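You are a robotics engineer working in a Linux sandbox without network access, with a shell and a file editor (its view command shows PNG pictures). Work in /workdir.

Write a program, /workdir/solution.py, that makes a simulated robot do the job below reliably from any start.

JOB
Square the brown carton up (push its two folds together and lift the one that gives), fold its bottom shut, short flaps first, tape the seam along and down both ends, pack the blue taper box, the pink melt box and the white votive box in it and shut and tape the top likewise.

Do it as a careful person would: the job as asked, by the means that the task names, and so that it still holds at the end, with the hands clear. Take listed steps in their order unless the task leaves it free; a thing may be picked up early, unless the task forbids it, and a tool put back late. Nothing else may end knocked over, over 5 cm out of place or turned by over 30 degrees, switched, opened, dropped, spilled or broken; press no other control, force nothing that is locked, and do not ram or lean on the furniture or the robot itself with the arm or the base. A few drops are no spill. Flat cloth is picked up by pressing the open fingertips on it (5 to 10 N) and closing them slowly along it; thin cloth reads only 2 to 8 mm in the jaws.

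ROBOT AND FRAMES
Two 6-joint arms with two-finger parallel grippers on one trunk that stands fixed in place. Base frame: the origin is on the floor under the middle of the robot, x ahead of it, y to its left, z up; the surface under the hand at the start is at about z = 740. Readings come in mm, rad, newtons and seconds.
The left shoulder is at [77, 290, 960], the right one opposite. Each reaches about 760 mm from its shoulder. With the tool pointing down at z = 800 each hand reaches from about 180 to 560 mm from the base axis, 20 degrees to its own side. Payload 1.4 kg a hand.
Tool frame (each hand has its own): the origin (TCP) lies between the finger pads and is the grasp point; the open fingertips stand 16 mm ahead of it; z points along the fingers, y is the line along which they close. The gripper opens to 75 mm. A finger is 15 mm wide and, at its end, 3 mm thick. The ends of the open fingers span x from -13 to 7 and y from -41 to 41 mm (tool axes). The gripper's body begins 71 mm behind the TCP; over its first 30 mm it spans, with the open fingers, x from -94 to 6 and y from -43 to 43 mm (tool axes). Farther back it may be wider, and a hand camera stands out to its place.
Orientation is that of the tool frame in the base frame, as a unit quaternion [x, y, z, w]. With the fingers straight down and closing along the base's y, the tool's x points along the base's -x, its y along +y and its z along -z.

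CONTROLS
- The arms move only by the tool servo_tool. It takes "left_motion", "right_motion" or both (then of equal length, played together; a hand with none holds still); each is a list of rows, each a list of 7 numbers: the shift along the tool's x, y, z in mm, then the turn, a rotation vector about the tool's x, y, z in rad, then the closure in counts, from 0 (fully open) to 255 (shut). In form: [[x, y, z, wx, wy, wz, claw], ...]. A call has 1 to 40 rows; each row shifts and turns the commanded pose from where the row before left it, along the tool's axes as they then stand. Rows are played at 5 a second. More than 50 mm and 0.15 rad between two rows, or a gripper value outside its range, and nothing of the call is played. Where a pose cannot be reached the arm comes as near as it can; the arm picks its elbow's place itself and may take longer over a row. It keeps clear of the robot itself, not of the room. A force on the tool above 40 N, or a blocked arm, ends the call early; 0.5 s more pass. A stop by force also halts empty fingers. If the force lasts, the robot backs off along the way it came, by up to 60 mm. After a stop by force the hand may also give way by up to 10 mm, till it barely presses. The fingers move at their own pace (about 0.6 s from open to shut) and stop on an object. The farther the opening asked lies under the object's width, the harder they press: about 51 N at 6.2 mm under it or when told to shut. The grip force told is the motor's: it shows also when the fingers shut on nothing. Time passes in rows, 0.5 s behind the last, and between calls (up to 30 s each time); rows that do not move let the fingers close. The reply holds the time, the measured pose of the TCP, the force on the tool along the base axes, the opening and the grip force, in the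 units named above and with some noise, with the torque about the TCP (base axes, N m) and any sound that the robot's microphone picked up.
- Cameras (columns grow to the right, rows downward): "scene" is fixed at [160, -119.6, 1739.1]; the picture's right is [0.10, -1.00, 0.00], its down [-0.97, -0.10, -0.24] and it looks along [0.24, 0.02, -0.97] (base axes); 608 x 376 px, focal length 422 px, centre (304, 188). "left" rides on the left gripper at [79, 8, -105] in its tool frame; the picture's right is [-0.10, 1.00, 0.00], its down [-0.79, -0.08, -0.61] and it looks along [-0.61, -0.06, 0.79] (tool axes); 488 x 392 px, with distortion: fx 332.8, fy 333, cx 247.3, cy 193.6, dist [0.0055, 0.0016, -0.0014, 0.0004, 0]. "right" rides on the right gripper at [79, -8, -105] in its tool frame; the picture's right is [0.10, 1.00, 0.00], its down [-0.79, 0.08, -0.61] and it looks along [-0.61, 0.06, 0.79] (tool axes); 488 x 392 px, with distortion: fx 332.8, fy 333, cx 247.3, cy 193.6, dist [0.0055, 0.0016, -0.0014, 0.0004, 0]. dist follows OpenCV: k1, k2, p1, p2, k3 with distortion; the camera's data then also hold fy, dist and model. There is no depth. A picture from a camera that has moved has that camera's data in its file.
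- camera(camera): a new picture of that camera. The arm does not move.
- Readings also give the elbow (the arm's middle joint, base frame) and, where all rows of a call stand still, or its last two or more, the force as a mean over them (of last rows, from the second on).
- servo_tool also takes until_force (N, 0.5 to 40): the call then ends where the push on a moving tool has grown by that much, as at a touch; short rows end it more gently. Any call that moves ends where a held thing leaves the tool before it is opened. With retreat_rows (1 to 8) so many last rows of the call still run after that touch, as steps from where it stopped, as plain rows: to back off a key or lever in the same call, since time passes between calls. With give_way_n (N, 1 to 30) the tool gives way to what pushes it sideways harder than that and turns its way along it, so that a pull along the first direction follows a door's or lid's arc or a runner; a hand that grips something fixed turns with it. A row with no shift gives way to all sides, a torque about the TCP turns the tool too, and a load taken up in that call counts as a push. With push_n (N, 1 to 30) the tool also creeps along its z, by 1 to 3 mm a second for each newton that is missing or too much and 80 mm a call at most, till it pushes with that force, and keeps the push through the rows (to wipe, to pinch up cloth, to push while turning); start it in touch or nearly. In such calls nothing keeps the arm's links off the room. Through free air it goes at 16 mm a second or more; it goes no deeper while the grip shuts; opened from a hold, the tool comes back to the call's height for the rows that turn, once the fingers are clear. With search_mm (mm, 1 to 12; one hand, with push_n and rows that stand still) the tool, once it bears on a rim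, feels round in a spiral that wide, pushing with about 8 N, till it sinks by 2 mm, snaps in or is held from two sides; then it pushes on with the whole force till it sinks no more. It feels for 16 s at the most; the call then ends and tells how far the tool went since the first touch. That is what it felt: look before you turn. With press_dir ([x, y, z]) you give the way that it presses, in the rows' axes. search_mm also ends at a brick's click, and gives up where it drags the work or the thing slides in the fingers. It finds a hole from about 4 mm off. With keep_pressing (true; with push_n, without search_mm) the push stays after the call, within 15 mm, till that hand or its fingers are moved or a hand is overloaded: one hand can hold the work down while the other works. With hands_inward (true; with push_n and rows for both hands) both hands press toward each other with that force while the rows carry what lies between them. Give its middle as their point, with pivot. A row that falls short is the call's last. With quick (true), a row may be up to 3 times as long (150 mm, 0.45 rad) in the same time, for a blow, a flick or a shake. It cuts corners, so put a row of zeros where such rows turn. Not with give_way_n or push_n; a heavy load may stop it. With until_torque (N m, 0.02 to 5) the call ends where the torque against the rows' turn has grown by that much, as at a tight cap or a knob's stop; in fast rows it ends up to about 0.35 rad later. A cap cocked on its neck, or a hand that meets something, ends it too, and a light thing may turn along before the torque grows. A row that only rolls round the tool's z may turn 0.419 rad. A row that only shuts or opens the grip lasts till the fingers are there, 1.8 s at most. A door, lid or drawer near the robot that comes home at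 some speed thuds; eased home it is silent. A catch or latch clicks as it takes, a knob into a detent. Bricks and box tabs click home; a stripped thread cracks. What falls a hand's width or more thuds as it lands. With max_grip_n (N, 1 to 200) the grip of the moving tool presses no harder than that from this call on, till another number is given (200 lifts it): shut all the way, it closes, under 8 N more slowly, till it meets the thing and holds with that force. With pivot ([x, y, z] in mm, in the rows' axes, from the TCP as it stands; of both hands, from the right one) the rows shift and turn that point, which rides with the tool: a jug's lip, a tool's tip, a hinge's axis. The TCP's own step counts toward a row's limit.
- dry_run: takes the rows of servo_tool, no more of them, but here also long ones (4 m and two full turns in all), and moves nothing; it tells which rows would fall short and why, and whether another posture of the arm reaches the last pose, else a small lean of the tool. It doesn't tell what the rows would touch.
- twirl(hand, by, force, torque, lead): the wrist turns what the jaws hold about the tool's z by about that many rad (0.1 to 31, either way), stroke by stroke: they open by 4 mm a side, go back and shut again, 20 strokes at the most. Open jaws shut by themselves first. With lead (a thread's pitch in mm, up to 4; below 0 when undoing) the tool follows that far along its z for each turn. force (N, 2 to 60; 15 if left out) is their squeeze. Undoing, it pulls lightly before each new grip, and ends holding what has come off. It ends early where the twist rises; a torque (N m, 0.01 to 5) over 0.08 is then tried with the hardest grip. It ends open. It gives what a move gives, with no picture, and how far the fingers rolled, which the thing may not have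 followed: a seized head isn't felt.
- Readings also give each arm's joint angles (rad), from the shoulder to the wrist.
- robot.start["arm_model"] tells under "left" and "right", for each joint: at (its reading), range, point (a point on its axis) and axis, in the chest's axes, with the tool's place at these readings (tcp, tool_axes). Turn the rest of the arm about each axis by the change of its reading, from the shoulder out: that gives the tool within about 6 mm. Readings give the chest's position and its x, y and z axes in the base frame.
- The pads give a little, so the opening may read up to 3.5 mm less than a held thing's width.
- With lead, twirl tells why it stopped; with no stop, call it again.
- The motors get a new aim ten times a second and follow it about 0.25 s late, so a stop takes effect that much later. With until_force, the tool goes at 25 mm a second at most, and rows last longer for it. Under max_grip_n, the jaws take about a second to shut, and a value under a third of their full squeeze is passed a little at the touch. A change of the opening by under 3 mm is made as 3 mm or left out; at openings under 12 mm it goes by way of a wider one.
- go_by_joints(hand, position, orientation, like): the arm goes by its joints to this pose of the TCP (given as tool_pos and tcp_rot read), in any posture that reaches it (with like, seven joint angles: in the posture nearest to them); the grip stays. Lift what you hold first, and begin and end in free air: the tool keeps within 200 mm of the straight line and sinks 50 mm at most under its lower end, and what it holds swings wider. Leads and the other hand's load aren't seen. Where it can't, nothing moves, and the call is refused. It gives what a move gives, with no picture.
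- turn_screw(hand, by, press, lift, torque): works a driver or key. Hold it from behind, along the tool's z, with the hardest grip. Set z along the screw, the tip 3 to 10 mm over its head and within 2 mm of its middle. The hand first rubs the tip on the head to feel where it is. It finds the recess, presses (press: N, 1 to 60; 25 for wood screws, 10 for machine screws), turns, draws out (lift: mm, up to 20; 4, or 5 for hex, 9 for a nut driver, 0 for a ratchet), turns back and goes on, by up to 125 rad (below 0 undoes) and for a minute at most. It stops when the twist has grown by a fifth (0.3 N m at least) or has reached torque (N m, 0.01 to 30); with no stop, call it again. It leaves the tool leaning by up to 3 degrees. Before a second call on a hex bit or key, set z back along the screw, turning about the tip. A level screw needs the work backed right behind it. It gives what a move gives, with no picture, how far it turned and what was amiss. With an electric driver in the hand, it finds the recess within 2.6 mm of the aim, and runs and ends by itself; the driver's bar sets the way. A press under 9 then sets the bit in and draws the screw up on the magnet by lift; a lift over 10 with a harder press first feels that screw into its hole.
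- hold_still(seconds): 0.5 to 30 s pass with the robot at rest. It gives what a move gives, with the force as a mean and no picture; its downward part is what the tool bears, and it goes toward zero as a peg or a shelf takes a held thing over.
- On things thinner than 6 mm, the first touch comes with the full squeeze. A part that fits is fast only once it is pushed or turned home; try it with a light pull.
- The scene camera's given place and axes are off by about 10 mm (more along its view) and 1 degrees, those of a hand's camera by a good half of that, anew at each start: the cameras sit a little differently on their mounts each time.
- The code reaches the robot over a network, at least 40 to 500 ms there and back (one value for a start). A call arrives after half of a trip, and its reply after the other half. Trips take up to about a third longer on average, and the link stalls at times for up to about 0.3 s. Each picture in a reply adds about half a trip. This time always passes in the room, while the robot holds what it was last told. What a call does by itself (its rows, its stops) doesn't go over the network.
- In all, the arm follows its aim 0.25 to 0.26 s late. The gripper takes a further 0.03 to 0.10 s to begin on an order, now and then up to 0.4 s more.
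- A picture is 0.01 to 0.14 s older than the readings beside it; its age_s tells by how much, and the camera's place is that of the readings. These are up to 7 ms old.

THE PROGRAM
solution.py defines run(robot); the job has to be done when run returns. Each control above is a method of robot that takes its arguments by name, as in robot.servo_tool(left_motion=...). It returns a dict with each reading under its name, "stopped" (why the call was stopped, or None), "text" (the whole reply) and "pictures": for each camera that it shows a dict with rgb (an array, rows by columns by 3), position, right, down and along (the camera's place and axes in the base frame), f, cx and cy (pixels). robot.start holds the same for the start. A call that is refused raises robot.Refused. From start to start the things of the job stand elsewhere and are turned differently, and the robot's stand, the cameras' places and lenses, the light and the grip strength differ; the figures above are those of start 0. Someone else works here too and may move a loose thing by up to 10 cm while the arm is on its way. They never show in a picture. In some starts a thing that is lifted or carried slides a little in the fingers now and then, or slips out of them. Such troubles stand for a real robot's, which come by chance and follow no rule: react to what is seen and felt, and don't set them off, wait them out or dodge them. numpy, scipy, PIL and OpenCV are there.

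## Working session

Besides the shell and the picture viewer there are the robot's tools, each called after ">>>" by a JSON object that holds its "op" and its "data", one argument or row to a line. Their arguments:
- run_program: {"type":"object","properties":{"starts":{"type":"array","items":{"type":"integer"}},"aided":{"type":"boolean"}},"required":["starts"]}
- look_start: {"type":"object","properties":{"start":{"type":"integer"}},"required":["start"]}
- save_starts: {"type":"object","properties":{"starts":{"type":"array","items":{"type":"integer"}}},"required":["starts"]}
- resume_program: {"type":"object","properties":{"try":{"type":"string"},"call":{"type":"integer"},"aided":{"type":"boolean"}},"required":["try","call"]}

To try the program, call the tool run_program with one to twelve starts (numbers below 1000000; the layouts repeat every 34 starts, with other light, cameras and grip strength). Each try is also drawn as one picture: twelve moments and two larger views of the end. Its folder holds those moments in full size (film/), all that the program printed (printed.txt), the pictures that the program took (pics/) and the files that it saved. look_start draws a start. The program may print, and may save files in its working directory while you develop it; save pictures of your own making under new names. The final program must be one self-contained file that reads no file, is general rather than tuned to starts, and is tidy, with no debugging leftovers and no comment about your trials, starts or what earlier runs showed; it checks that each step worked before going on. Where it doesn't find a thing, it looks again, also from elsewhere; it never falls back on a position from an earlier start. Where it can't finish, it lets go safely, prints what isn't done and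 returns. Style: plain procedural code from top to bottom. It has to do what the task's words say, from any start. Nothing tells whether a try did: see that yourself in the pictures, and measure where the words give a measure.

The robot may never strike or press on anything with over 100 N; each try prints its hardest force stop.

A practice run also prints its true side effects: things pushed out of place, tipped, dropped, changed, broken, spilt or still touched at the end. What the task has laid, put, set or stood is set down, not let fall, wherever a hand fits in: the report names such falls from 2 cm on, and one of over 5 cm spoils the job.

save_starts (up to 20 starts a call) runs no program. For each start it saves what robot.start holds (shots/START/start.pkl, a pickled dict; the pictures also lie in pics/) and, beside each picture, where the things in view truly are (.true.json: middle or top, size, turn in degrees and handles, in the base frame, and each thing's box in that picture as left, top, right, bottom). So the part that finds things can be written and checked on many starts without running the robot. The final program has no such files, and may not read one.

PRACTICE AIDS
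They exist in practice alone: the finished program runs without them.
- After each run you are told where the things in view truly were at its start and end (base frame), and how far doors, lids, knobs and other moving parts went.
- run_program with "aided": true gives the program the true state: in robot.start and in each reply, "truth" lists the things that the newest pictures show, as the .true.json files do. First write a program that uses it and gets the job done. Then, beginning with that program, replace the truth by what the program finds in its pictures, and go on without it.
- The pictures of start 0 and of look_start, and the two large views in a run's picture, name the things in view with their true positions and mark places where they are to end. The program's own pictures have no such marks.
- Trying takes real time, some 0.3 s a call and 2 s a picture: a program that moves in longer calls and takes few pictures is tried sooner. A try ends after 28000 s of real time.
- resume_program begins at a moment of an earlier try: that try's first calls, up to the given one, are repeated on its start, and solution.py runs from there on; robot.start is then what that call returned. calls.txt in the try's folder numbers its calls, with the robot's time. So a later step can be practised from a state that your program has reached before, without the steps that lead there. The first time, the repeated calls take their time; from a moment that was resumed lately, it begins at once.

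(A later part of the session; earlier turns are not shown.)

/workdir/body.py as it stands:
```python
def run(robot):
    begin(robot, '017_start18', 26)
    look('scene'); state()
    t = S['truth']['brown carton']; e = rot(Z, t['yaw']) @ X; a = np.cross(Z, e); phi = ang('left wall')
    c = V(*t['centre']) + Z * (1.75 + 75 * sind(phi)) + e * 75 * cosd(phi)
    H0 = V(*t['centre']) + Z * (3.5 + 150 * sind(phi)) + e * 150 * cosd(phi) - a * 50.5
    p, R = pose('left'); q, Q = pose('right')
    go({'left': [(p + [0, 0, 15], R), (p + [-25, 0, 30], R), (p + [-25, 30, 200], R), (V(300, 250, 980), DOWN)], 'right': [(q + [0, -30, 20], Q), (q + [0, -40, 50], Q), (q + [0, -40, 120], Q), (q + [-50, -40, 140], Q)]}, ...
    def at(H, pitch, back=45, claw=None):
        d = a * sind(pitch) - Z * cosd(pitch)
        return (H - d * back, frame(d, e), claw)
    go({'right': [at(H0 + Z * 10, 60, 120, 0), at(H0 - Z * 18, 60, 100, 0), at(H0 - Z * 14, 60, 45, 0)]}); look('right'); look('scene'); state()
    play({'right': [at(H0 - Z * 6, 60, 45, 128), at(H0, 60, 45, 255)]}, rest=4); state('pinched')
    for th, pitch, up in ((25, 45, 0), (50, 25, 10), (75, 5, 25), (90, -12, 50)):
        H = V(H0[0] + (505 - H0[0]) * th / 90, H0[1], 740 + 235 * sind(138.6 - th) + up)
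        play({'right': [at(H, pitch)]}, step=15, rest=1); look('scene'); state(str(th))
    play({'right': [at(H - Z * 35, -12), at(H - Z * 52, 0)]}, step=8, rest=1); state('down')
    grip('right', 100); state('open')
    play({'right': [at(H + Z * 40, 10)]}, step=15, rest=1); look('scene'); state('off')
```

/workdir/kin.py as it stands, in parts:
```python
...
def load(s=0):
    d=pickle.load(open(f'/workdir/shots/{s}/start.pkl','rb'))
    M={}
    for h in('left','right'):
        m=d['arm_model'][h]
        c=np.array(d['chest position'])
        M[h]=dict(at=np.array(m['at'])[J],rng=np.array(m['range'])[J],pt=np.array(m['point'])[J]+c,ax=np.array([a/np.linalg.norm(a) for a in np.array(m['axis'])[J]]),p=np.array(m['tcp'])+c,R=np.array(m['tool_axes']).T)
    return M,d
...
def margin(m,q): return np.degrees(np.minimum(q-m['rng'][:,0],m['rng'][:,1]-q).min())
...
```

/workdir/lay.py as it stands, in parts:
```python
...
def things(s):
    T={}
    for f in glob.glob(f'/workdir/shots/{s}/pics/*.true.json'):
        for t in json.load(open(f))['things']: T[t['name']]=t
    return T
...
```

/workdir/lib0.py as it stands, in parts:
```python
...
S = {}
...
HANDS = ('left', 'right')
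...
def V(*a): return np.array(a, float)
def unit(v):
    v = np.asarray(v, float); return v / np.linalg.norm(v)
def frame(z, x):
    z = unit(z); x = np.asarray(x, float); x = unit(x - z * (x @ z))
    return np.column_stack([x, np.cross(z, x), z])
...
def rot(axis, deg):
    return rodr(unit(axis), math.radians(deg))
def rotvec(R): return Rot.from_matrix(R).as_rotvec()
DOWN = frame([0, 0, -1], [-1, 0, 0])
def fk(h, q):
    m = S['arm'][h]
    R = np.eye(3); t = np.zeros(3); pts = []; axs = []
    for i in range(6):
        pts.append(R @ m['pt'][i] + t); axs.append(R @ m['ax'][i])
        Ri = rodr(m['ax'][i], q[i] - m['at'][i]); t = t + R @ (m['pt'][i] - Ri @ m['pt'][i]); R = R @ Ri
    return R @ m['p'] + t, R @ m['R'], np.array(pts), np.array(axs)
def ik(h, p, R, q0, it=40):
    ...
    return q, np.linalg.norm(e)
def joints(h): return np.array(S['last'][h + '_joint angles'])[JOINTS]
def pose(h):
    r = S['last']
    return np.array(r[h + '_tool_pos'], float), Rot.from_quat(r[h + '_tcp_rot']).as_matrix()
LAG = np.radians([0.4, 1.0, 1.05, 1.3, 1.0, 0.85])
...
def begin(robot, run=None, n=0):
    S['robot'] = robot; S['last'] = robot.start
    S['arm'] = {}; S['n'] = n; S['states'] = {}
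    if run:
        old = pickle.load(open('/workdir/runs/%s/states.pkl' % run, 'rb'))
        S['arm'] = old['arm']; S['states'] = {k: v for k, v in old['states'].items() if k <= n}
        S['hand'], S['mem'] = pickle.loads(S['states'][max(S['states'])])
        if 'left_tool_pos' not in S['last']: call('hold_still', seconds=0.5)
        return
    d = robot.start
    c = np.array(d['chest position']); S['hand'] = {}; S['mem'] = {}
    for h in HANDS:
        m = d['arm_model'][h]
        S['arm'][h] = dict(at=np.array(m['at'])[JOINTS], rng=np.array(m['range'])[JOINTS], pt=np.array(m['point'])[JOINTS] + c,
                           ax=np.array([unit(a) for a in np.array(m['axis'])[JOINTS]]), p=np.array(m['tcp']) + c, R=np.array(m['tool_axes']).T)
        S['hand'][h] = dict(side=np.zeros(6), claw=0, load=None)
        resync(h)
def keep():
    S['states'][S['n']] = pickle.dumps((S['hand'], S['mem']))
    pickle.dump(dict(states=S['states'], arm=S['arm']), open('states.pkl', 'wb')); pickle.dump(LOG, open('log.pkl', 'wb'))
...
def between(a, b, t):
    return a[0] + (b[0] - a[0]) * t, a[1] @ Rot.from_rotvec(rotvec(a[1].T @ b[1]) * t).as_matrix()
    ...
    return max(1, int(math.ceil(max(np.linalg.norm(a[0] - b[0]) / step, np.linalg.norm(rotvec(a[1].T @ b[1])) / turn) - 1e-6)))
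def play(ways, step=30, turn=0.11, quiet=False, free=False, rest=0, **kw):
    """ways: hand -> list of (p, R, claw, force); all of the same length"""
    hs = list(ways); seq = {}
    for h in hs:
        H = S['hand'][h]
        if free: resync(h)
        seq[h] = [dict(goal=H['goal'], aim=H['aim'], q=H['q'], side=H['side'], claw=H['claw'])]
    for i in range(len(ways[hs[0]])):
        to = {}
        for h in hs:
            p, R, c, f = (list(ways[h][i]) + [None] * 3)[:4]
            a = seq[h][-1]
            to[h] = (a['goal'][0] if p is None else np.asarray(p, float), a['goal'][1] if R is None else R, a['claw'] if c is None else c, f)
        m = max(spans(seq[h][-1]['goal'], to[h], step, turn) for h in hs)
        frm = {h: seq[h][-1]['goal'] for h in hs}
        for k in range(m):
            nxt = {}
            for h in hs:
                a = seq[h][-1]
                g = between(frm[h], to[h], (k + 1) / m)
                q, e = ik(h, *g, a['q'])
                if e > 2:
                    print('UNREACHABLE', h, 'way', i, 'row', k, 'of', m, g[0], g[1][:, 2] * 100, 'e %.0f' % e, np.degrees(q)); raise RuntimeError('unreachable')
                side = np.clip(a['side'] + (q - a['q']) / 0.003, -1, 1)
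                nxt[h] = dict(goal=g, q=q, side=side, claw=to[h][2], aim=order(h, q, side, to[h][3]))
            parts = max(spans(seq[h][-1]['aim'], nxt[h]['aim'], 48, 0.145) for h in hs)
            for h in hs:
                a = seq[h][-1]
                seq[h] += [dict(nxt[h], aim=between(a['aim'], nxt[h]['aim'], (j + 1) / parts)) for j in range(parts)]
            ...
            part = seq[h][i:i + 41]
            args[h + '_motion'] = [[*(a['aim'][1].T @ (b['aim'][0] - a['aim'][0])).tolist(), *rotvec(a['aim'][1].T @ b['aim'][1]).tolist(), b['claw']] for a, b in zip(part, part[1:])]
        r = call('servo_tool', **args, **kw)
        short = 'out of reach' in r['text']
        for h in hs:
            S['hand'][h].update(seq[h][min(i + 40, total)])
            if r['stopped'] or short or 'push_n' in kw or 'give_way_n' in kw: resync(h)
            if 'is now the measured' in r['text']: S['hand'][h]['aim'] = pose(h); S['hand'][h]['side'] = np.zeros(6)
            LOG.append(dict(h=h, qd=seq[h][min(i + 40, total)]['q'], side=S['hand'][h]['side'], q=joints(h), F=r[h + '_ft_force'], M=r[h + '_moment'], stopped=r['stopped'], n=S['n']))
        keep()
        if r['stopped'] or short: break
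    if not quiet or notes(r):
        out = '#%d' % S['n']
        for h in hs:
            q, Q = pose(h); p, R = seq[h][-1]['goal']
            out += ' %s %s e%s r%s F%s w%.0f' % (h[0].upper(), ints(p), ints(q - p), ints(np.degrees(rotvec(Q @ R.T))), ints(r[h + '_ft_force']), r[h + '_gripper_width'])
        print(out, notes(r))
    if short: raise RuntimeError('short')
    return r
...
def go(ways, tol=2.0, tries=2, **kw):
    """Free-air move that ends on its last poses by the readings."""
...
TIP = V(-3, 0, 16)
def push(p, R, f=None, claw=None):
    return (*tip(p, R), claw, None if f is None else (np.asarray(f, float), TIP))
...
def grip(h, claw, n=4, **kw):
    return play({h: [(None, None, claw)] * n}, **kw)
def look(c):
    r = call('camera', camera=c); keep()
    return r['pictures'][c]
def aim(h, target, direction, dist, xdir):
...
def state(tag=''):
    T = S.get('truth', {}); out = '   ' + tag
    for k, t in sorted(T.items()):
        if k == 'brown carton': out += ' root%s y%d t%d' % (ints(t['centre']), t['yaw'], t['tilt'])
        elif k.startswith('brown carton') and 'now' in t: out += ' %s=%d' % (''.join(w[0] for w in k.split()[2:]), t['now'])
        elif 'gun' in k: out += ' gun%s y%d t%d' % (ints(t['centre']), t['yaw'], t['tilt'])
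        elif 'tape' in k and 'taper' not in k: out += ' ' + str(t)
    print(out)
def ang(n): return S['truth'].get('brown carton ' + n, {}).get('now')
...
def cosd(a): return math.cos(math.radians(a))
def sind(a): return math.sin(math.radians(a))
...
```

```bash
cd /workdir && python - <<'E'
s=open('lib0.py').read()
s=s.replace("def play(ways, step=30, turn=0.11, quiet=False, free=False, rest=0, **kw):","def play(ways, step=30, turn=0.11, quiet=False, free=False, rest=0, swing=False, **kw):")
s=s.replace("""        frm = {h: seq[h][-1]['goal'] for h in hs}
""","""        frm = {h: seq[h][-1]['goal'] for h in hs}
        if swing:
            qa = {h: seq[h][-1]['q'] for h in hs}; qb = {h: solve(h, *to[h][:2], qa[h]) for h in hs}
            m = max(m, *(int(np.abs(qb[h] - qa[h]).max() / (1.3 * turn)) for h in hs))
""")
s=s.replace("""                g = between(frm[h], to[h], (k + 1) / m)
""","""                g = fk(h, qa[h] + (qb[h] - qa[h]) * (k + 1) / m)[:2] if swing else between(frm[h], to[h], (k + 1) / m)
""")
s=s.replace("def joints(h):","""def solve(h, p, R, q0):
    for seed in (q0, S['arm'][h]['at']):
        q, e = ik(h, p, R, seed, 80)
        if e < 2: return q
    print('UNREACHABLE end', h, p, R[:, 2] * 100, 'e %.0f' % e, np.degrees(q)); raise RuntimeError('unreachable')
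def joints(h):""")
s=s.replace("S['states'][S['n']] = pickle.dumps((S['hand'], S['mem']))","S['mem']['last'] = {k: v for k, v in S['last'].items() if k not in ('pictures', 'arm_model')}; S['mem']['truth'] = S.get('truth')\n    S['states'][S['n']] = pickle.dumps((S['hand'], S['mem']))")
open('lib0.py','w').write(s)
E
cat > mock.py <<'E'
"""mock.py START | RUN CALL : runs solution.py on a kinematic stand-in (no physics)."""
import sys,glob,pickle,os,runpy,numpy as np,kin,lay,traceback
from scipy.spatial.transform import Rotation as Rot
class Mock:
    class Refused(Exception): pass
    def __init__(s,start,run=None,n=0):
        s.M,s.start=kin.load(start); s.q={h:s.M[h]['at'].copy() for h in s.M}; s.truth=list(lay.things(start).values()); s.t=0; s.claw={h:0 for h in s.M}
        s.pics=s.start['pictures']
        if run:
            st=pickle.load(open(run+'/states.pkl','rb'))['states']; H,mem=pickle.loads(st[max(k for k in st if k<=n)])
            s.q={h:H[h]['q'] for h in H}; s.cmd={h:H[h]['aim'] for h in H}
            s.off={h:kin.ik(s.M[h],*H[h]['aim'],H[h]['q'])[0]-H[h]['q'] for h in H}
            if mem.get('truth'): s.truth=list(mem['truth'].values())
            s.start=s.reply()
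        else:
            s.cmd={h:kin.fk(s.M[h],s.q[h])[:2] for h in s.M}; s.start=dict(s.start,truth=s.truth)
    def reply(s):
        r=dict(time_s=s.t,stopped=None,text='',pictures={},truth=s.truth)
        for h in s.M:
            p,R=kin.fk(s.M[h],s.q[h])[:2]
            r.update({h+'_tool_pos':p.tolist(),h+'_tcp_rot':Rot.from_matrix(R).as_quat().tolist(),h+'_ft_force':[0,0,0],h+'_moment':[0,0,0],h+'_gripper_width':75-s.claw[h]/255*75,h+'_finger_force':0,h+'_joint angles':np.insert(s.q[h],2,0).tolist()})
        return r
    def servo_tool(s,**kw):
        LAG=np.radians([0.4,1.0,1.05,1.3,1.0,0.85])
        for h in s.M:
            rows=kw.get(h+'_motion') or []
            assert len(rows)<=40
            for r in rows:
                assert np.linalg.norm(r[:3])<=50 and np.linalg.norm(r[3:6])<=0.15 and 0<=r[6]<=255,r
                p,R=s.cmd[h]; s.cmd[h]=(p+R@r[:3],R@Rot.from_rotvec(r[3:6]).as_matrix()); s.claw[h]=r[6]
                q,e=kin.ik(s.M[h],*s.cmd[h],s.q[h])
                if e>3: print('MOCK: out of reach',h,s.cmd[h][0],e)
                s.q[h]=np.clip(s.q[h],q-LAG,q+LAG)
        s.t+=0.8+0.2*max(len(kw.get(h+'_motion') or []) for h in s.M)
        return s.reply()
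    def hold_still(s,seconds): s.t+=seconds; return s.reply()
    def camera(s,camera): return dict(pictures={camera:s.pics[camera]},text='',truth=s.truth)
if len(sys.argv)>2:
    run=glob.glob('/workdir/runs/%s*'%sys.argv[1])[0]; r=Mock(int(run.split('start')[1])%34,run,int(sys.argv[2]))
else: r=Mock(int(sys.argv[1]))
os.makedirs('/tmp/mock',exist_ok=True); os.chdir('/tmp/mock')
try: runpy.run_path('/workdir/solution.py')['run'](r); print('MOCK OK, time %.0f'%r.t)
except Exception: print(traceback.format_exc()[-400:])
E
cat > mk.sh <<'E'
cat lib0.py body.py > solution.py && python mock.py "$@" | grep -E -A6 'MOCK|UNREACH|Error' | cut -c1-200 | tail -12
E
python - <<'E'
s=open('/workdir/body.py').read()
s=s.replace("""(q + [0, -40, 120], Q), (q + [-50, -40, 140], Q)]}, tries=0)""","""(q + [0, -60, 70], Q), (V(380, -270, 1000), DOWN)]}, tries=0, swing=True)""")
s=s.replace("""    go({'right': [at(H0 + Z * 10, 60, 120, 0), at""","""    go({'right': [at(H0 + Z * 10, 60, 120, 0)]}, swing=True, tries=0)
    go({'right': [at""")
s=s.replace("frame(d, e)","frame(d, -e)").replace("t = S['truth']['brown carton'];","t = dict(centre=[444, -41, 742], yaw=-86);").replace("phi = ang('left wall')","phi = 78.5")
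open('/workdir/body.py','w').write(s)
E
sh mk.sh 017 26
```

```text
UNREACHABLE end right [292.  -81.6 962.5] [ 86.4   6.  -50. ] e 38 [ 60.8 -26.  152.6   9.9 136.4 116.9]
h]) for h in hs}
                                                    ~~~~~^^^^^^^^^^^^^^^^^^^^^^
  File "/workdir/solution.py", line 47, in solve
    print('UNREACHABLE end', h, p, R[:, 2] * 100, 'e %.0f' % e, np.degrees(q)); raise RuntimeError('unreachable')
                                                                                ^^^^^^^^^^^^^^^^^^^^^^^^^^^^^^^^^
RuntimeError: unreachable
```

```bash
cd /workdir && cat > t1.py <<'E'
from kin import *
M,d=load(0)
X,Y,Z=np.eye(3)
def sol(h,p,R):
    m=M[h]; b=(None,1e9)
    for seed in (m['at'],np.radians([0,30,60,-30,90,0])):
        r=ik(m,p,R,seed)
        if r[1]<b[1]: b=r
    return b
print(np.degrees(M['right']['at']),np.degrees(M['left']['at']))
for h in ('left','right'):
 for xs in (1,-1):
  for y in (100,-75,-200):
   for x in (300,350,400):
    s=''
    for pitch in (90,75,60,45,30,15,0,-15):
        d=X*math.sin(math.radians(pitch))-Z*math.cos(math.radians(pitch))
        q,e=sol(h,np.array([x,y,915.]),frame(d,xs*Y))
        s+=' %3d'%margin(M[h],q) if e<1 else '   .'
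    print(h,'x_tool',xs,(x,y),s)
E
python t1.py
```

```text
[30.89 15.2  93.99 70.11 89.09 29.99] [30.32 14.07 95.27 69.81 88.98 29.5 ]
left x_tool 1 (300, 100)    .  21  33  42  50  38  24  10
left x_tool 1 (350, 100)    .  25  35  46  53  37  21   5
left x_tool 1 (400, 100)    .  30  40  52  54  36  17   .
left x_tool 1 (300, -75)    7  16  30  43  31  18   2   .
left x_tool 1 (350, -75)   14  20  33  47  31  14   .   .
left x_tool 1 (400, -75)   20  25  36  49  29   .   .   .
left x_tool 1 (300, -200)    5  15   .   .   .   .   .   .
left x_tool 1 (350, -200)   10  18   .   .   .   .   .   .
left x_tool 1 (400, -200)   15  21   .   .   .   .   .   .
left x_tool -1 (300, 100)    .   1   .   .   .   .   .   0
left x_tool -1 (350, 100)    .   7   0   .   .   .   0   3
left x_tool -1 (400, 100)    .  14   6   1   0   1   3   2
left x_tool -1 (300, -75)    0   .   .   .   .   .   .   .
left x_tool -1 (350, -75)    2   .   .   .   .   .   .   .
left x_tool -1 (400, -75)    6   2   .   .   .   .   .   .
left x_tool -1 (300, -200)    7   .   .   .   .   .   .   .
left x_tool -1 (350, -200)   13   .   .   .   .   .   .   .
left x_tool -1 (400, -200)   18   .   .   .   .   .   .   .
right x_tool 1 (300, 100)    4   .   .   .   .   .   .   .
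right x_tool 1 (350, 100)    6   .   .   .   .   .   .   .
right x_tool 1 (400, 100)   10   0   .   .   .   .   .   .
right x_tool 1 (300, -75)    .   .   .   .   .   .   .   .
right x_tool 1 (350, -75)    .   8   .   .   .   .   .   0
right x_tool 1 (400, -75)    .  13   3   .   .   .   0   1
right x_tool 1 (300, -200)    .   .   0  10  10  12  14  13
right x_tool 1 (350, -200)    .   .   4  15  14  15  17  10
right x_tool 1 (400, -200)    .   3  13  17  17  17  18   5
right x_tool -1 (300, 100)    7  16  30  38  26  12   .   .
right x_tool -1 (350, 100)   13  19  32  42  25   2   .   .
right x_tool -1 (400, 100)   19  24  35  44  21   .   .   .
right x_tool -1 (300, -75)    .  20  33  47  49  36  23   9
right x_tool -1 (350, -75)    .  27  38  51  51  35  20   2
right x_tool -1 (400, -75)    .  34  43  54  52  33  14   .
right x_tool -1 (300, -200)    .   0  11  23  35  41  27  13
right x_tool -1 (350, -200)    .   5  15  28  41  42  25   9
right x_tool -1 (400, -200)    .  13  22  35  50  41  22   3
```

```bash
cd /workdir && sed -i 's/frame(d, -e)/frame(d, e)/; s/(90, -12, 50)/(90, 0, 50)/; s/(75, 5, 25)/(75, 10, 25)/; s/at(H - Z \* 35, -12)/at(H - Z * 35, 0)/; s/(505 - H0/(450 - H0/' body.py && sh mk.sh 017 26
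```

```text
UNREACHABLE right way 0 row 2 of 3 [ 433.2  -74.9 1019.8] [ 17.3   1.2 -98.5] e 16 [ 38.1  39.7  42.2  86.9  95.6 -56.3]
^^^^^^^^^^^^^^^^^^^^^^^^^^^^^^^^^^
  File "/workdir/solution.py", line 124, in play
    print('UNREACHABLE', h, 'way', i, 'row', k, 'of', m, g[0], g[1][:, 2] * 100, 'e %.0f' % e, np.degrees(q)); raise RuntimeError('unreachable')
                                                                                                               ^^^^^^^^^^^^^^^^^^^^^^^^^^^^^^^^^
RuntimeError: unreachable
```

```bash
cd /workdir && python kin.py | tail -8
```

```text
pitch range (deg, + = fingers tilt back toward the shoulder) by radius and z
760  -20.. 60  -30.. 60  -45.. 50  -55.. 40  -60.. 30  -65.. 20  -70.. 10  -80.. -5  -85..-15  -90..-30
800  -30.. 60  -35.. 55  -45.. 45  -60.. 35  -65.. 25  -70.. 15  -75..  5  -80.. -5  -85..-15  -95..-30
850  -45.. 60  -45.. 50  -55.. 40  -65.. 30  -75.. 20  -75.. 15  -80..  5  -85..-10  -90..-20  -95..-30
900  -50.. 50  -60.. 40  -65.. 30  -70.. 25  -80.. 15  -85..  5  -85..  0  -90..-10  -95..-25 -100..-35
950  -55.. 30  -70.. 25  -75.. 20  -80.. 15  -90..  5  -90..  0  -95..-10  -95..-15 -100..-30 -105..-40
1000  -65.. 10  -75.. 10  -90..  5  -90..  5 -100..  0 -100..-10 -100..-15 -100..-25 -105..-35 -110..-45
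1050  -75..-10  -85.. -5 -100.. -5 -100..-10 -105..-10 -105..-15 -105..-20 -110..-30 -110..-40 -115..-50
```

```bash
cd /workdir && cat > body.py <<'E'
def run(robot):
    begin(robot, '017_start18', 26)
    t = dict(centre=[444, -41, 742], yaw=-86); e = rot(Z, t['yaw']) @ X; a = np.cross(Z, e); phi = 78.5
    H0 = V(*t['centre']) + Z * (3.5 + 150 * sind(phi)) + e * 150 * cosd(phi) - a * 50.5
    p, R = pose('left'); q, Q = pose('right')
    go({'left': [(p + [0, 0, 15], R), (p + [-25, 0, 30], R), (p + [-25, 30, 200], R), (V(300, 300, 980), DOWN)], 'right': [(q + [0, -30, 20], Q), (q + [0, -40, 50], Q), (q + [0, -60, 70], Q), (V(380, -270, 1000), DOWN)]}, tries=0, swing=True)
    def at(H, e, th, back=0, claw=None):
        a = np.cross(Z, e); f = a * cosd(th) - Z * sind(th)
        d = f * cosd(30) - e * sind(30)
        return (H - 45 * f + 20 * e - d * back, frame(d, e), claw)
    go({'right': [at(H0 + Z * 10, e, 28, 70, 0)]}, swing=True, tries=0)
    go({'right': [at(H0 - Z * 18, e, 28, 55, 0), at(H0 - Z * 14, e, 28, 0, 0)]}); look('right'); look('scene'); state()
    play({'right': [at(H0 - Z * 6, e, 28, 0, 128), at(H0, e, 28, 0, 255)]}, rest=4); state('pinched')
    H1 = V(470, -130, 916)
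    for k, th, z in ((0.1, 40, 960), (0.4, 60, 990), (0.7, 85, 990), (1, 105, 980)):
        H = H0 + (H1 - H0) * k; H[2] = z; e1 = rot(Z, -86 - 64 * k) @ X
        play({'right': [at(H, e1, th)]}, step=15, rest=1); look('scene'); state(str(th))
    play({'right': [at(H1 + Z * 20, e1, 105), at(H1, e1, 92)]}, step=8, rest=1); state('down')
    grip('right', 100); state('open')
    play({'right': [at(H1 + Z * 30, e1, 90, 30)]}, step=15, rest=1); look('scene'); state('off')
E
sh mk.sh 017 26
```

```text
MOCK OK, time 29
```

>>> {"op": "resume_program", "data": {
  "try": "runs/017_start18",
  "call": 26,
  "aided": true
}}

```text
start 18: the program ran to its end; ended at 108 s after 18 calls; force stops 0; side effects: none; picture: runs/020_start18/film.png
truly, at the start (base frame, mm): brown carton middle [428.0, -55.0, 742.0], turned -90.0 degrees; blue taper box middle [398.0, 200.0, 753.0], turned 2.0 degrees; brown carton inside top [383.0, -55.0, 818.0], turned -90.0 degrees; pink melt box middle [396.0, 118.0, 757.0], turned 5.0 degrees; white votive box middle [628.0, 174.0, 760.0], turned -110.0 degrees; purple wax rosette middle [398.0, 336.0, 766.0], turned 132.0 degrees; teal wax rosette middle [458.0, 336.0, 766.0], turned -154.0 degrees; brown carton front bottom flap middle [339.0, -55.0, 742.0], turned to 0.0 degrees (shut 90.0, open 0.0); brown carton left bottom flap middle [343.0, -25.0, 748.0], turned to 0.0 degrees (shut 90.0, open 0.0); pink wax bloom middle [398.0, 394.0, 766.0], turned 95.0 degrees; brown carton back bottom flap middle [339.0, -205.0, 751.0], turned to 0.0 degrees (shut 90.0, open 0.0); plant board middle [458.0, 365.0, 750.0], turned -90.0 degrees; tall wax cactus middle [518.0, 365.0, 782.0], turned -117.0 degrees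; brown carton left wall middle [428.0, -25.0, 748.0], turned to 2.0 degrees (shut 90.0, open 0.0); brown carton back wall middle [428.0, -205.0, 751.0], turned to 178.0 degrees (shut 90.0, open 0.0); brown carton left top flap middle [513.0, -25.0, 748.0], turned to 0.0 degrees (shut 90.0, open 0.0)
truly, at the end (base frame, mm): brown carton middle [397.0, 22.0, 866.0], turned -147.0 degrees; blue taper box middle [398.0, 200.0, 753.0], turned 2.0 degrees; brown carton inside top [439.0, -42.0, 911.0], turned -147.0 degrees; pink melt box middle [396.0, 123.0, 757.0], turned 4.0 degrees; white votive box middle [628.0, 174.0, 760.0], turned -110.0 degrees; brown carton back bottom flap middle [436.0, -130.0, 955.0], turned to -4.8 degrees (shut 90.0, open 0.0); brown carton right bottom flap middle [326.0, -111.0, 951.0], turned to -0.0 degrees (shut 90.0, open 0.0); brown carton back wall middle [434.0, -127.0, 866.0], turned to 109.8 degrees (shut 90.0, open 0.0); brown carton left bottom flap middle [504.0, 5.0, 951.0], turned to 1.2 degrees (shut 90.0, open 0.0); brown carton front bottom flap middle [397.0, 22.0, 955.0], turned to 0.1 degrees (shut 90.0, open 0.0); brown carton right wall middle [326.0, -111.0, 866.0], turned to 70.2 degrees (shut 90.0, open 0.0); purple wax rosette middle [398.0, 336.0, 766.0], turned 132.0 degrees; pink wax bloom middle [398.0, 394.0, 766.0], turned 95.0 degrees; brown carton left wall middle [505.0, 5.0, 866.0], turned to 70.2 degrees (shut 90.0, open 0.0); brown carton back top flap middle [434.0, -126.0, 778.0], turned to 1.4 degrees (shut 90.0, open 0.0); teal wax rosette middle [458.0, 336.0, 766.0], turned -154.0 degrees
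truly, parts that move: brown carton front bottom flap turns from 90 (shut) to 0 (open) degrees: 0 at the start, -0.1 to 0.1 on the way, 0.1 at the end; brown carton left bottom flap turns from 90 (shut) to 0 (open) degrees: 0 at the start, 0 to 1.2 on the way, 1.2 at the end; brown carton back bottom flap turns from 90 (shut) to 0 (open) degrees: 0 at the start, -19.8 to 1 on the way, -4.8 at the end; brown carton left wall turns from 90 (shut) to 0 (open) degrees: 2 at the start, 2 to 78.5 on the way, 70.2 at the end; brown carton back wall turns from 90 (shut) to 0 (open) degrees: 178 at the start, 101.5 to 178 on the way, 109.8 at the end; brown carton left top flap turns from 90 (shut) to 0 (open) degrees: 0 at the start, 0 to 0 on the way, 0 at the end; brown carton right wall turns from 90 (shut) to 0 (open) degrees: 78.5 at the start, 66.8 to 78.5 on the way, 70.2 at the end; brown carton right bottom flap turns from 90 (shut) to 0 (open) degrees: -0 at the start, -0 to -0 on the way, -0 at the end
    root(445,-37,742) y-87 t0 bbf=1 btf=0 bw=102 fbf=0 lbf=1 lw=77 rbf=0 rtf=0 rw=77
#32 R (357,-97,914) e(9,5,19) r(1,-4,0) F(-1,1,-4) w2 
   pinched root(435,-17,753) y-92 t8 bbf=-19 btf=0 bw=111 fbf=0 lbf=1 lw=68 rbf=0 rtf=0 rw=68
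#33 R (368,-98,989) e(3,4,7) r(1,-2,0) F(0,0,-3) w2 
   40 root(377,-17,808) y-98 t32 bbf=-10 btf=0 bw=113 fbf=0 lbf=1 lw=66 rbf=0 rtf=0 rw=66
#35 R (397,-107,1029) e(-1,3,-1) r(0,0,0) F(-3,-3,-3) w2 
   60 root(354,-20,854) y-117 t56 bbf=-8 btf=0 bw=109 fbf=0 ftf=1 lbf=1 lw=70 rbf=0 rtf=0 rw=70
#37 R (432,-126,1035) e(-1,-2,-1) r(-1,0,0) F(-6,-2,-5) w2 
   85 root(374,4,905) y-134 t80 bbf=-8 btf=0 bw=109 fbf=0 lbf=1 lw=70 rbf=0 rtf=0 rw=70
#39 R (459,-150,1023) e(-1,-4,-1) r(-1,0,0) F(-6,0,-4) w2 
   105 root(437,19,946) y-152 t99 bbf=-8 btf=0 bw=109 fbf=0 lbf=1 lw=70 rbf=0 rtf=0 rw=70
#41 R (453,-141,961) e(-14,4,14) r(2,2,1) F(1,-2,9) w2 
   down root(421,24,885) y-151 t95 bbf=-3 btf=1 bw=109 fbf=0 lbf=1 lw=70 rbf=0 rtf=0 rw=70
#42 R (453,-141,961) e(-2,2,12) r(1,-1,0) F(1,0,2) w46 
   open root(397,22,866) y-147 t90 bbf=-4 btf=1 bw=109 fbf=0 lbf=1 lw=70 rbf=0 rtf=0 rw=70
#43 R (440,-148,1017) e(1,1,-1) r(0,1,0) F(1,-1,-2) w46 
   off root(397,22,866) y-147 t90 bbf=-4 btf=1 bw=109 fbf=0 lbf=1 lw=70 rbf=0 rw=70
```

```bash
cd /workdir
cat > t2.py <<'E'
from kin import *
import sys
M,d=load(0)
X,Y,Z=np.eye(3)
cd=lambda a:math.cos(math.radians(a)); sd=lambda a:math.sin(math.radians(a))
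def sol(h,p,R,seeds):
    m=M[h]; b=(None,1e9)
    for seed in seeds:
        r=ik(m,p,R,seed,30)
        if r[1]<b[1]: b=r
        if b[1]<1: break
    return b
def gunpose(P,s,al,tau,cam,L=190):
    u=-(s*cd(al)+Z*sd(al)); v=-s*sd(al)+Z*cd(al); w=np.cross(u,v)
    return P-u*L+v*35, frame(-w*cd(tau)+u*sd(tau),cam*(u*cd(tau)+w*sd(tau)))
seeds=[np.radians([0,30,70,40,130,90]),np.radians([0,30,70,40,130,-90]),np.radians([0,30,70,0,90,0])]
for c in ((420,-60),(460,-130),(460,-200)):
 for cam in (-1,1):
  for tau in (20,45,65):
    for ang in ((-15,0,15,30) if cam<0 else (-90,-60,-30,0)):
        s=-rot(Z,ang)@X; out=''
        for top in (925,850):
            C=np.array([*c,top]); 
            for P,al in ((C-s*121-Z*50,85),(C-s*110+Z*12,80),(C+s*110+Z*12,45),(C+s*121-Z*55,40),(C+s*121-Z*55,70)):
                q,e=sol('right',*gunpose(P,s,al,tau,cam),seeds)
                out+=' %3d'%margin(M['right'],q) if e<1 else '   .'
            out+=' |'
        if out.count('.')<=4: print(c,'cam',cam,'tau',tau,'ang %3d'%ang,out)
E
python t2.py
```

```text
(420, -60) cam -1 tau 20 ang  15    .   .  12  11  16 |   .   .  12  11  16 |
(420, -60) cam -1 tau 45 ang  15    .   .  32  19  30 |   .   .  23   2  31 |
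(420, -60) cam -1 tau 45 ang  30    .   .   2  13   5 |   .   .  19  25  23 |
(420, -60) cam -1 tau 65 ang  15    .   .  16  12  20 |   .   .  16   6  20 |
(420, -60) cam -1 tau 65 ang  30    .   .  18  27  13 |   .   .  33  16  30 |
(420, -60) cam 1 tau 20 ang -90   47  53   .   .  25 |  32  47   .   .  25 |
(420, -60) cam 1 tau 20 ang -60   57  69  29  25  47 |  44  52  29  25  47 |
(420, -60) cam 1 tau 20 ang -30   41  45  48  35  43 |  41  45  34  26  29 |
(420, -60) cam 1 tau 20 ang   0   14  12  33  12  38 |  21  23  15   .  24 |
(420, -60) cam 1 tau 45 ang -60   45  32   .   .  32 |  62  50   6  12  49 |
(420, -60) cam 1 tau 45 ang -30   28  17  40  33  51 |  47  41  40  33  56 |
(420, -60) cam 1 tau 45 ang   0    .   .  49  28  45 |   .   .  31  12  42 |
(420, -60) cam 1 tau 65 ang -30    .   .   3  16  21 |  13   .  22  32  38 |
(420, -60) cam 1 tau 65 ang   0    .   .  32  41  29 |   .   .  47  30  45 |
(460, -130) cam -1 tau 20 ang   0    .   .  17  11  17 |   .   9  17   .  17 |
(460, -130) cam -1 tau 45 ang  15    .   .  13  24  12 |   .   .  28  19  30 |
(460, -130) cam -1 tau 65 ang  15    .   .  24  28  17 |   .   .  33  11  34 |
(460, -130) cam -1 tau 65 ang  30    .   .   3  14   4 |   .   .  20  32  21 |
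(460, -130) cam 1 tau 20 ang -90   49  64   .  15  31 |  34  47  18  15  31 |
(460, -130) cam 1 tau 20 ang -60   59  66  36  32  57 |  52  58  36  32  44 |
(460, -130) cam 1 tau 20 ang -30   33  36  39  23  39 |  33  36  24  12  24 |
(460, -130) cam 1 tau 45 ang -60   41  29  16  27  42 |  59  49  31  27  57 |
(460, -130) cam 1 tau 45 ang -30    6   .  47  39  52 |  37  32  47  37  48 |
(460, -130) cam 1 tau 45 ang   0    .   .  38  24  36 |   .   .  28   6  44 |
(460, -130) cam 1 tau 65 ang -30    .   .  19  32  26 |   .   .  36  35  43 |
(460, -130) cam 1 tau 65 ang   0    .   .  35  34  26 |   .   .  38  18  43 |
(460, -200) cam -1 tau 20 ang -15   17  16  10   3   8 |  18  18   7   .   8 |
(460, -200) cam -1 tau 45 ang -15    .   .   4   0   8 |  15  16   4   .   8 |
(460, -200) cam -1 tau 45 ang   0    .   .  19  25  19 |   .   .  28   9  37 |
(460, -200) cam -1 tau 65 ang   0    .   .  26  18  19 |   .   .  29   8  31 |
(460, -200) cam -1 tau 65 ang  15    .   .   4  11   8 |   .   .  20  23  25 |
(460, -200) cam 1 tau 20 ang -90   48  62  21  18  37 |  34  45  21  18  37 |
(460, -200) cam 1 tau 20 ang -60   49  54  40  35  47 |  49  54  40  35  33 |
(460, -200) cam 1 tau 20 ang -30   26  28  34  15  36 |  26  28  16   0  20 |
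(460, -200) cam 1 tau 45 ang -90   47  32   .   .  18 |  62  50   .   .  38 |
(460, -200) cam 1 tau 45 ang -60   38  27  31  28  47 |  55  47  33  28  62 |
(460, -200) cam 1 tau 45 ang -30    .   .  51  37  49 |  29  26  38  23  41 |
(460, -200) cam 1 tau 65 ang -60    .   .   .   .  13 |  25  15   3  11  32 |
(460, -200) cam 1 tau 65 ang -30    .   .  23  36  28 |   .   .  40  36  45 |
(460, -200) cam 1 tau 65 ang   0    .   .  29  25  20 |   .   .  31  13  37 |
```

```bash
cd /workdir
cat > body.py <<'E'
def lying():
    t = S['truth']['brown carton']; e = rot(Z, t['yaw']) @ X; a = np.cross(Z, e); phi = ang('left wall') or ang('right wall') or 180 - ang('back wall')
    return V(*t['centre']) + Z * (3.5 + 150 * sind(phi)) + e * 150 * cosd(phi) - a * 50.5, e
def standing():
    t = S['truth']['brown carton']; e = rot(Z, t['yaw']) @ X; n = np.cross(Z, e); phi = ang('left wall') or ang('right wall') or 180 - ang('back wall')
    return V(*t['centre']) + n * (1.75 + 75 * sind(phi)) + e * 75 * cosd(phi), e, n
def lean(h, p, tilt, x, az=None):
    """Fingers leaning away from the shoulder, tool x as near x as it goes."""
    d = unit((p - S['arm'][h]['pt'][0]) * [1, 1, 0]) if az is None else az
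    return frame(d * sind(tilt) - Z * cosd(tilt), x)
def run(robot):
    begin(robot, '017_start18', 23)
    def arc(a, f=0):
        t = math.radians(a); r = np.interp(a, [0, 15, 45], [148, 148, 130]); R = rot(X, np.interp(a, [0, 15, 60], [15, 15, 50])) @ DOWN
        return push([440, -165 - r * math.cos(t), 740 + r * math.sin(t)], R, [0, f, 0])
    play({'right': [arc(150), arc(155), arc(158)]}, step=12, rest=1); look('scene'); state()
    play({'right': [arc(a) for a in np.arange(155, 64, -10)]}, step=20, rest=1); state()
    p, R = pose('left'); q, Q = pose('right')
    go({'left': [(p + [0, 0, 15], R), (p + [-25, 0, 30], R), (p + [-25, 30, 200], R), (V(300, 300, 980), DOWN)], 'right': [(q + [0, -20, 10], Q), (q + [0, -30, 30], Q), (q + [0, -50, 50], Q), (V(380, -270, 1000), DOWN)]}, tries=0, swing=True)
    look('scene'); state()
    H0, e = lying() if ang('left wall') else (V(394, -45, 893), rot(Z, -86) @ X)
    yaw = math.degrees(math.atan2(e[1], e[0]))
    def at(H, e, th, back=0, claw=None):
        a = np.cross(Z, e); f = a * cosd(th) - Z * sind(th)
        d = f * cosd(10) - e * sind(10)
        return (H - 45 * f + 5 * e - d * back, frame(d, e), claw)
    go({'right': [at(H0 + Z * 10, e, 22, 60, 0)]}, swing=True, tries=0)
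    go({'right': [at(H0 - Z * 14, e, 22, 50, 0), at(H0 - Z * 10, e, 22, 0, 0)]})
    play({'right': [at(H0 - Z * 4, e, 22, 0, 128), at(H0, e, 22, 0, 255)]}, rest=4); state('pinched')
    e1 = rot(Z, 135) @ X; H1 = V(450, -70, 916) + np.cross(Z, e1) * 77
    way = []
    for k, th, z in ((0.05, 40, 965), (0.3, 55, 985), (0.6, 75, 975), (0.8, 88, 955), (1, 96, 935)):
        H = H0 + (H1 - H0) * k; H[2] = z; way.append(at(H, rot(Z, yaw + (-225 - yaw) * k) @ X, th))
    play({'right': way}, step=20, rest=1); state('over')
    play({'right': [at(H1, e1, 92)]}, step=8, rest=1); state('down')
    grip('right', 100); state('open')
    play({'right': [at(H1, e1, 85, 35), (V(350, -280, 1010), rot(Y, -15) @ DOWN, 255)]}, step=20, rest=1); look('scene'); state('off')
E
sh mk.sh 017 23
```

```text
UNREACHABLE end right [ 281.  -220.3  799.7] [ 91.3  17.4 -36.9] e 180 [ 57.   73.3 173.9 -86.9 132.3 -64.8]
h]) for h in hs}
                                                    ~~~~~^^^^^^^^^^^^^^^^^^^^^^
  File "/workdir/solution.py", line 47, in solve
    print('UNREACHABLE end', h, p, R[:, 2] * 100, 'e %.0f' % e, np.degrees(q)); raise RuntimeError('unreachable')
                                                                                ^^^^^^^^^^^^^^^^^^^^^^^^^^^^^^^^^
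RuntimeError: unreachable
```

```bash
cd /workdir && sed -i "s/lying() if ang('left wall') else/lying() if (ang('left wall') or 90) > 10 else/" body.py && sh mk.sh 017 23
```

```text
UNREACHABLE right way 2 row 4 of 8 [ 381.5  -72.7 1019.7] [ 34.6 -24.9 -90.5] e 12 [ 44.   35.1  51.   86.9 114.8  15. ]
~^^^^^^^^^^^^^^^^^^^^^^^^^^^^^^^^^
  File "/workdir/solution.py", line 124, in play
    print('UNREACHABLE', h, 'way', i, 'row', k, 'of', m, g[0], g[1][:, 2] * 100, 'e %.0f' % e, np.degrees(q)); raise RuntimeError('unreachable')
                                                                                                               ^^^^^^^^^^^^^^^^^^^^^^^^^^^^^^^^^
RuntimeError: unreachable
```

```bash
cd /workdir && python - <<'E'
s=open('body.py').read()
s=s.replace("d = f * cosd(10) - e * sind(10)","d = f * cosd(30) - e * sind(30)").replace("H - 45 * f + 5 * e","H - 42 * f + 15 * e").replace(", e, 22,",", e, 26,")
s=s.replace("((0.05, 40, 965), (0.3, 55, 985), (0.6, 75, 975), (0.8, 88, 955), (1, 96, 935))","((0.05, 40, 965), (0.2, 60, 988), (0.4, 85, 965), (0.6, 96, 940), (1, 96, 930))")
open('body.py','w').write(s)
E
sh mk.sh 017 23
```

```text
MOCK OK, time 34
```

>>> {"op": "resume_program", "data": {
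  "try": "runs/017_start18",
  "call": 23,
  "aided": true
}}

```text
start 18: the program ran to its end; ended at 98 s after 15 calls; force stops 0; side effects: carton back bottom is still touched; picture: runs/021_start18/film.png
truly, at the start (base frame, mm): brown carton middle [428.0, -55.0, 742.0], turned -90.0 degrees; blue taper box middle [398.0, 200.0, 753.0], turned 2.0 degrees; brown carton inside top [383.0, -55.0, 818.0], turned -90.0 degrees; pink melt box middle [396.0, 118.0, 757.0], turned 5.0 degrees; white votive box middle [628.0, 174.0, 760.0], turned -110.0 degrees; purple wax rosette middle [398.0, 336.0, 766.0], turned 132.0 degrees; teal wax rosette middle [458.0, 336.0, 766.0], turned -154.0 degrees; brown carton front bottom flap middle [339.0, -55.0, 742.0], turned to 0.0 degrees (shut 90.0, open 0.0); brown carton left bottom flap middle [343.0, -25.0, 748.0], turned to 0.0 degrees (shut 90.0, open 0.0); pink wax bloom middle [398.0, 394.0, 766.0], turned 95.0 degrees; brown carton back bottom flap middle [339.0, -205.0, 751.0], turned to 0.0 degrees (shut 90.0, open 0.0); plant board middle [458.0, 365.0, 750.0], turned -90.0 degrees; tall wax cactus middle [518.0, 365.0, 782.0], turned -117.0 degrees; brown carton left wall middle [428.0, -25.0, 748.0], turned to 2.0 degrees (shut 90.0, open 0.0); brown carton back wall middle [428.0, -205.0, 751.0], turned to 178.0 degrees (shut 90.0, open 0.0); brown carton left top flap middle [513.0, -25.0, 748.0], turned to 0.0 degrees (shut 90.0, open 0.0)
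truly, at the end (base frame, mm): brown carton middle [368.0, -129.0, 889.0], turned 176.0 degrees; blue taper box middle [398.0, 200.0, 753.0], turned 2.0 degrees; brown carton inside top [375.0, -207.0, 932.0], turned 176.0 degrees; pink melt box middle [393.0, 131.0, 757.0], turned 7.0 degrees; white votive box middle [628.0, 174.0, 760.0], turned -110.0 degrees; brown carton back bottom flap middle [354.0, -281.0, 981.0], turned to -2.1 degrees (shut 90.0, open 0.0); brown carton back wall middle [331.0, -278.0, 895.0], turned to 100.7 degrees (shut 90.0, open 0.0); brown carton right bottom flap middle [269.0, -198.0, 1002.0], turned to -0.0 degrees (shut 90.0, open 0.0); brown carton left bottom flap middle [474.0, -213.0, 946.0], turned to 1.2 degrees (shut 90.0, open 0.0); brown carton front bottom flap middle [392.0, -132.0, 975.0], turned to 1.1 degrees (shut 90.0, open 0.0); brown carton right wall middle [247.0, -196.0, 921.0], turned to 79.3 degrees (shut 90.0, open 0.0); brown carton left wall middle [452.0, -211.0, 864.0], turned to 79.3 degrees (shut 90.0, open 0.0); brown carton back top flap middle [308.0, -276.0, 810.0], turned to 0.0 degrees (shut 90.0, open 0.0); purple wax rosette middle [398.0, 336.0, 766.0], turned 132.0 degrees; pink wax bloom middle [398.0, 394.0, 766.0], turned 95.0 degrees; brown carton right top flap middle [224.0, -194.0, 839.0], turned to -0.0 degrees (shut 90.0, open 0.0)
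truly, parts that move: brown carton front bottom flap turns from 90 (shut) to 0 (open) degrees: 0 at the start, -1.1 to 1.2 on the way, 1.1 at the end; brown carton left bottom flap turns from 90 (shut) to 0 (open) degrees: 0 at the start, 0 to 1.2 on the way, 1.2 at the end; brown carton back bottom flap turns from 90 (shut) to 0 (open) degrees: 0 at the start, -21.7 to 1.5 on the way, -2.1 at the end; brown carton left wall turns from 90 (shut) to 0 (open) degrees: 2 at the start, 2 to 135 on the way, 79.3 at the end; brown carton back wall turns from 90 (shut) to 0 (open) degrees: 178 at the start, 45 to 178 on the way, 100.7 at the end; brown carton left top flap turns from 90 (shut) to 0 (open) degrees: 0 at the start, 0 to 0 on the way, 0 at the end; brown carton back top flap turns from 90 (shut) to 0 (open) degrees: 0 at the start, 0 to 0 on the way, 0 at the end; brown carton front top flap turns from 90 (shut) to 0 (open) degrees: 0 at the start, 0 to 0.5 on the way, 0.5 at the end
#24 R (437,-57,799) e(0,-7,29) r(3,3,-1) F(-1,-10,14) w0 
    root(446,-31,742) y-83 t0 bbf=0 btf=0 bw=45 fbf=0 ftf=0 lbf=1 ltf=0 lw=135 rbf=0 rtf=0 rw=135
#26 R (437,-232,868) e(-1,1,2) r(0,0,0) F(-6,2,0) w0 
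    root(447,-31,742) y-83 t0 bbf=0 btf=0 bw=93 fbf=0 ftf=0 lbf=1 lw=86 rbf=0 rtf=0 rw=86 gun(462,-443,769) y6 t0
    root(445,-30,742) y-84 t0 bbf=0 bw=94 lbf=1 rbf=0 rtf=0 rw=85
#33 R (360,-65,914) e(7,3,16) r(2,-3,0) F(0,1,-3) w2 
   pinched root(432,-25,746) y-90 t5 bbf=-21 btf=0 bw=96 fbf=1 lbf=1 lw=83 rbf=0 rtf=0 rw=83
#34 R (382,-117,972) e(-1,1,0) r(1,0,0) F(-4,-5,-4) w2 
   over root(520,-46,879) y132 t88 bbf=-7 btf=0 bw=97 fbf=1 lbf=1 lw=82 rbf=0 rtf=0 rw=82
#35 R (384,-115,958) e(2,1,6) r(1,-1,0) F(-4,-4,-2) w2 
   down root(526,-45,878) y131 t91 bbf=-2 btf=0 bw=96 fbf=1 lbf=1 lw=83 rbf=0 rtf=0 rw=83
#36 R (384,-115,958) e(2,1,6) r(1,-1,0) F(-2,-4,0) w46 
   open root(520,-31,866) y130 t90 bbf=-5 btf=0 bw=96 fbf=1 lbf=1 lw=83 rbf=0 rtf=0 rw=83
#37 R (350,-280,1010) e(4,-2,-2) r(0,0,-1) F(0,1,-4) w2 
   off root(368,-129,889) y176 t90 bbf=-2 btf=0 bw=100 fbf=1 lbf=1 lw=79 rbf=0 rtf=0 rw=79
```

```bash
cd /workdir
python - <<'E'
s=open('body.py').read()
h=s[:s.index('def run(')]
open('lib0.py','a').write(h)
E
cat > body.py <<'E'
def run(robot):
    begin(robot, '021_start18', 36)
    e = rot(Z, 130) @ X; n = np.cross(Z, e); c = V(455, -74, 866)
    p, R = pose('right')
    go({'right': [(p + [-10, 12, 45], rot(Y, -12) @ R)]}, tries=0)
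    def at(h, b, r=58, claw=255):
        m = e if h == 'left' else -e
        p = c + m * 105 + Z * 47 + (Z * cosd(b) - m * sind(b)) * r + (m * cosd(b) + Z * sind(b)) * 6
        tilt = np.interp(b, [0, 90, 135], [30, 25, 15])
        d = unit(-m * sind(tilt) - Z * cosd(tilt) + (0.4 * n * -1 * np.interp(b, [0, 90], [1, 0.5]) if h == 'right' else 0))
        return push(p, frame(d, n), None, claw)
    up = lambda w, z: (w[0] + Z * z, *w[1:])
    go({'left': [up(at('left', -25), 30)], 'right': [up(at('right', -25), 40)]}, swing=True, tries=0)
    go({h: [at(h, -18)] for h in HANDS}); look('scene'); state()
    now = 0
    for top in (45, 90, 110, 135):
        play({h: [at(h, b) for b in np.arange(now, top + 1, 5)] for h in HANDS}, step=10, rest=1); look('scene'); state('top %d' % top)
        now = max(top - 70, -10)
        play({h: [at(h, b) for b in np.arange(top, now - 1, -10)] for h in HANDS}, step=15, rest=1, quiet=True); state('back %d' % now)
    play({h: [up(at(h, now), 70)] for h in HANDS}, step=15, rest=1, quiet=True); look('scene'); state()
E
sh mk.sh 021 36
```

```text
UNREACHABLE end right [ 539.5 -188.3 1014.9] [ -1.4  59.4 -80.4] e 90 [  3.6  53.2  26.1  79.2  53.5 -29.1]
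h]) for h in hs}
                                                    ~~~~~^^^^^^^^^^^^^^^^^^^^^^
  File "/workdir/solution.py", line 47, in solve
    print('UNREACHABLE end', h, p, R[:, 2] * 100, 'e %.0f' % e, np.degrees(q)); raise RuntimeError('unreachable')
                                                                                ^^^^^^^^^^^^^^^^^^^^^^^^^^^^^^^^^
RuntimeError: unreachable
```

```bash
cd /workdir && cat >> lib0.py <<'E'
def nearest(h, p, R, point=TIP, w=(1, 1, 0.5), margin=8):
    """The orientation nearest to R in which the arm brings a point of the tool to p; w weighs the turns about the tool's axes."""
    m = S['arm'][h]; lo, hi = m['rng'][:, 0] + math.radians(margin), m['rng'][:, 1] - math.radians(margin)
    lo = lo + np.radians([0, 0, 10, 0, 0, 0])
    q = np.clip(ik(h, p - R @ point, R, m['at'], 15)[0], lo, hi); W = 15 * np.diag(w) @ R.T
    for k in range(60):
        pp, RR, pts, axs = fk(h, q); pp = pp + RR @ point
        e = np.r_[p - pp, W @ rotvec(R @ RR.T)]
        Jm = np.vstack([np.cross(axs, pp - pts).T, W @ axs.T]); free = np.ones(6, bool)
        for j in range(4):
            dq = np.zeros(6); A = Jm[:, free]
            dq[free] = np.linalg.solve(A.T @ A + 10 * np.eye(free.sum()), A.T @ e)
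            stuck = ((q <= lo) & (dq < 0)) | ((q >= hi) & (dq > 0))
            if not stuck.any(): break
            free &= ~stuck
        q = np.clip(q + dq * min(1, 0.25 / max(np.abs(dq).max(), 1e-9)), lo, hi)
        if np.abs(dq).max() < 2e-3: break
    return fk(h, q)[1]
E
python - <<'E'
s=open('/workdir/body.py').read()
s=s.replace("""        d = unit(-m * sind(tilt) - Z * cosd(tilt) + (0.4 * n * -1 * np.interp(b, [0, 90], [1, 0.5]) if h == 'right' else 0))
        return push(p, frame(d, n), None, claw)
    up = lambda w, z: (w[0] + Z * z, *w[1:])
""","""        p = p + Z * up
        R = nearest(h, p, frame(-m * sind(tilt) - Z * cosd(tilt), n))
        if b in (0, 90, 135): print('MOCK', h, b, R[:, 2] @ np.array([-m, n, Z]).T * 100, R[:, 0] @ n)
        return push(p, R, None, claw)
""").replace("claw=255):","claw=255, up=0):").replace("up(at('left', -25), 30)","at('left', -25, up=30)").replace("up(at('right', -25), 40)","at('right', -25, up=40)").replace("up(at(h, now), 70)","at(h, now, up=70)")
open('/workdir/body.py','w').write(s)
E
sh mk.sh 021 36
```

```text
   back 40 root(520,-31,866) y130 t90 bbf=-5 btf=0 bw=96 fbf=1 lbf=1 lw=83 rbf=0 rtf=0 rw=83
MOCK left 90 [ 42.3  -0.  -90.6] 0.9999868948902516
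MOCK left 135 [ 25.9  -0.  -96.6] 0.9999868948905731
MOCK right 90 [ 33.5 -24.8 -90.9] 0.9686016802501429
MOCK right 135 [ 66.2 -48.7 -56.9] 0.7791029892981771
#50 L (412,-27,892) e(0,0,0) r(0,0,0) F(0,0,0) w0 R (491,-133,886) e(0,0,0) r(0,0,0) F(0,0,0) w0 
   top 135 root(520,-31,866) y130 t90 bbf=-5 btf=0 bw=96 fbf=1 lbf=1 lw=83 rbf=0 rtf=0 rw=83
MOCK left 135 [ 25.9  -0.  -96.6] 0.9999868948905731
MOCK right 135 [ 66.2 -48.7 -56.9] 0.7791029892981771
   back 65 root(520,-31,866) y130 t90 bbf=-5 btf=0 bw=96 fbf=1 lbf=1 lw=83 rbf=0 rtf=0 rw=83
    root(520,-31,866) y130 t90 bbf=-5 btf=0 bw=96 fbf=1 lbf=1 lw=83 rbf=0 rtf=0 rw=83
MOCK OK, time 47
```

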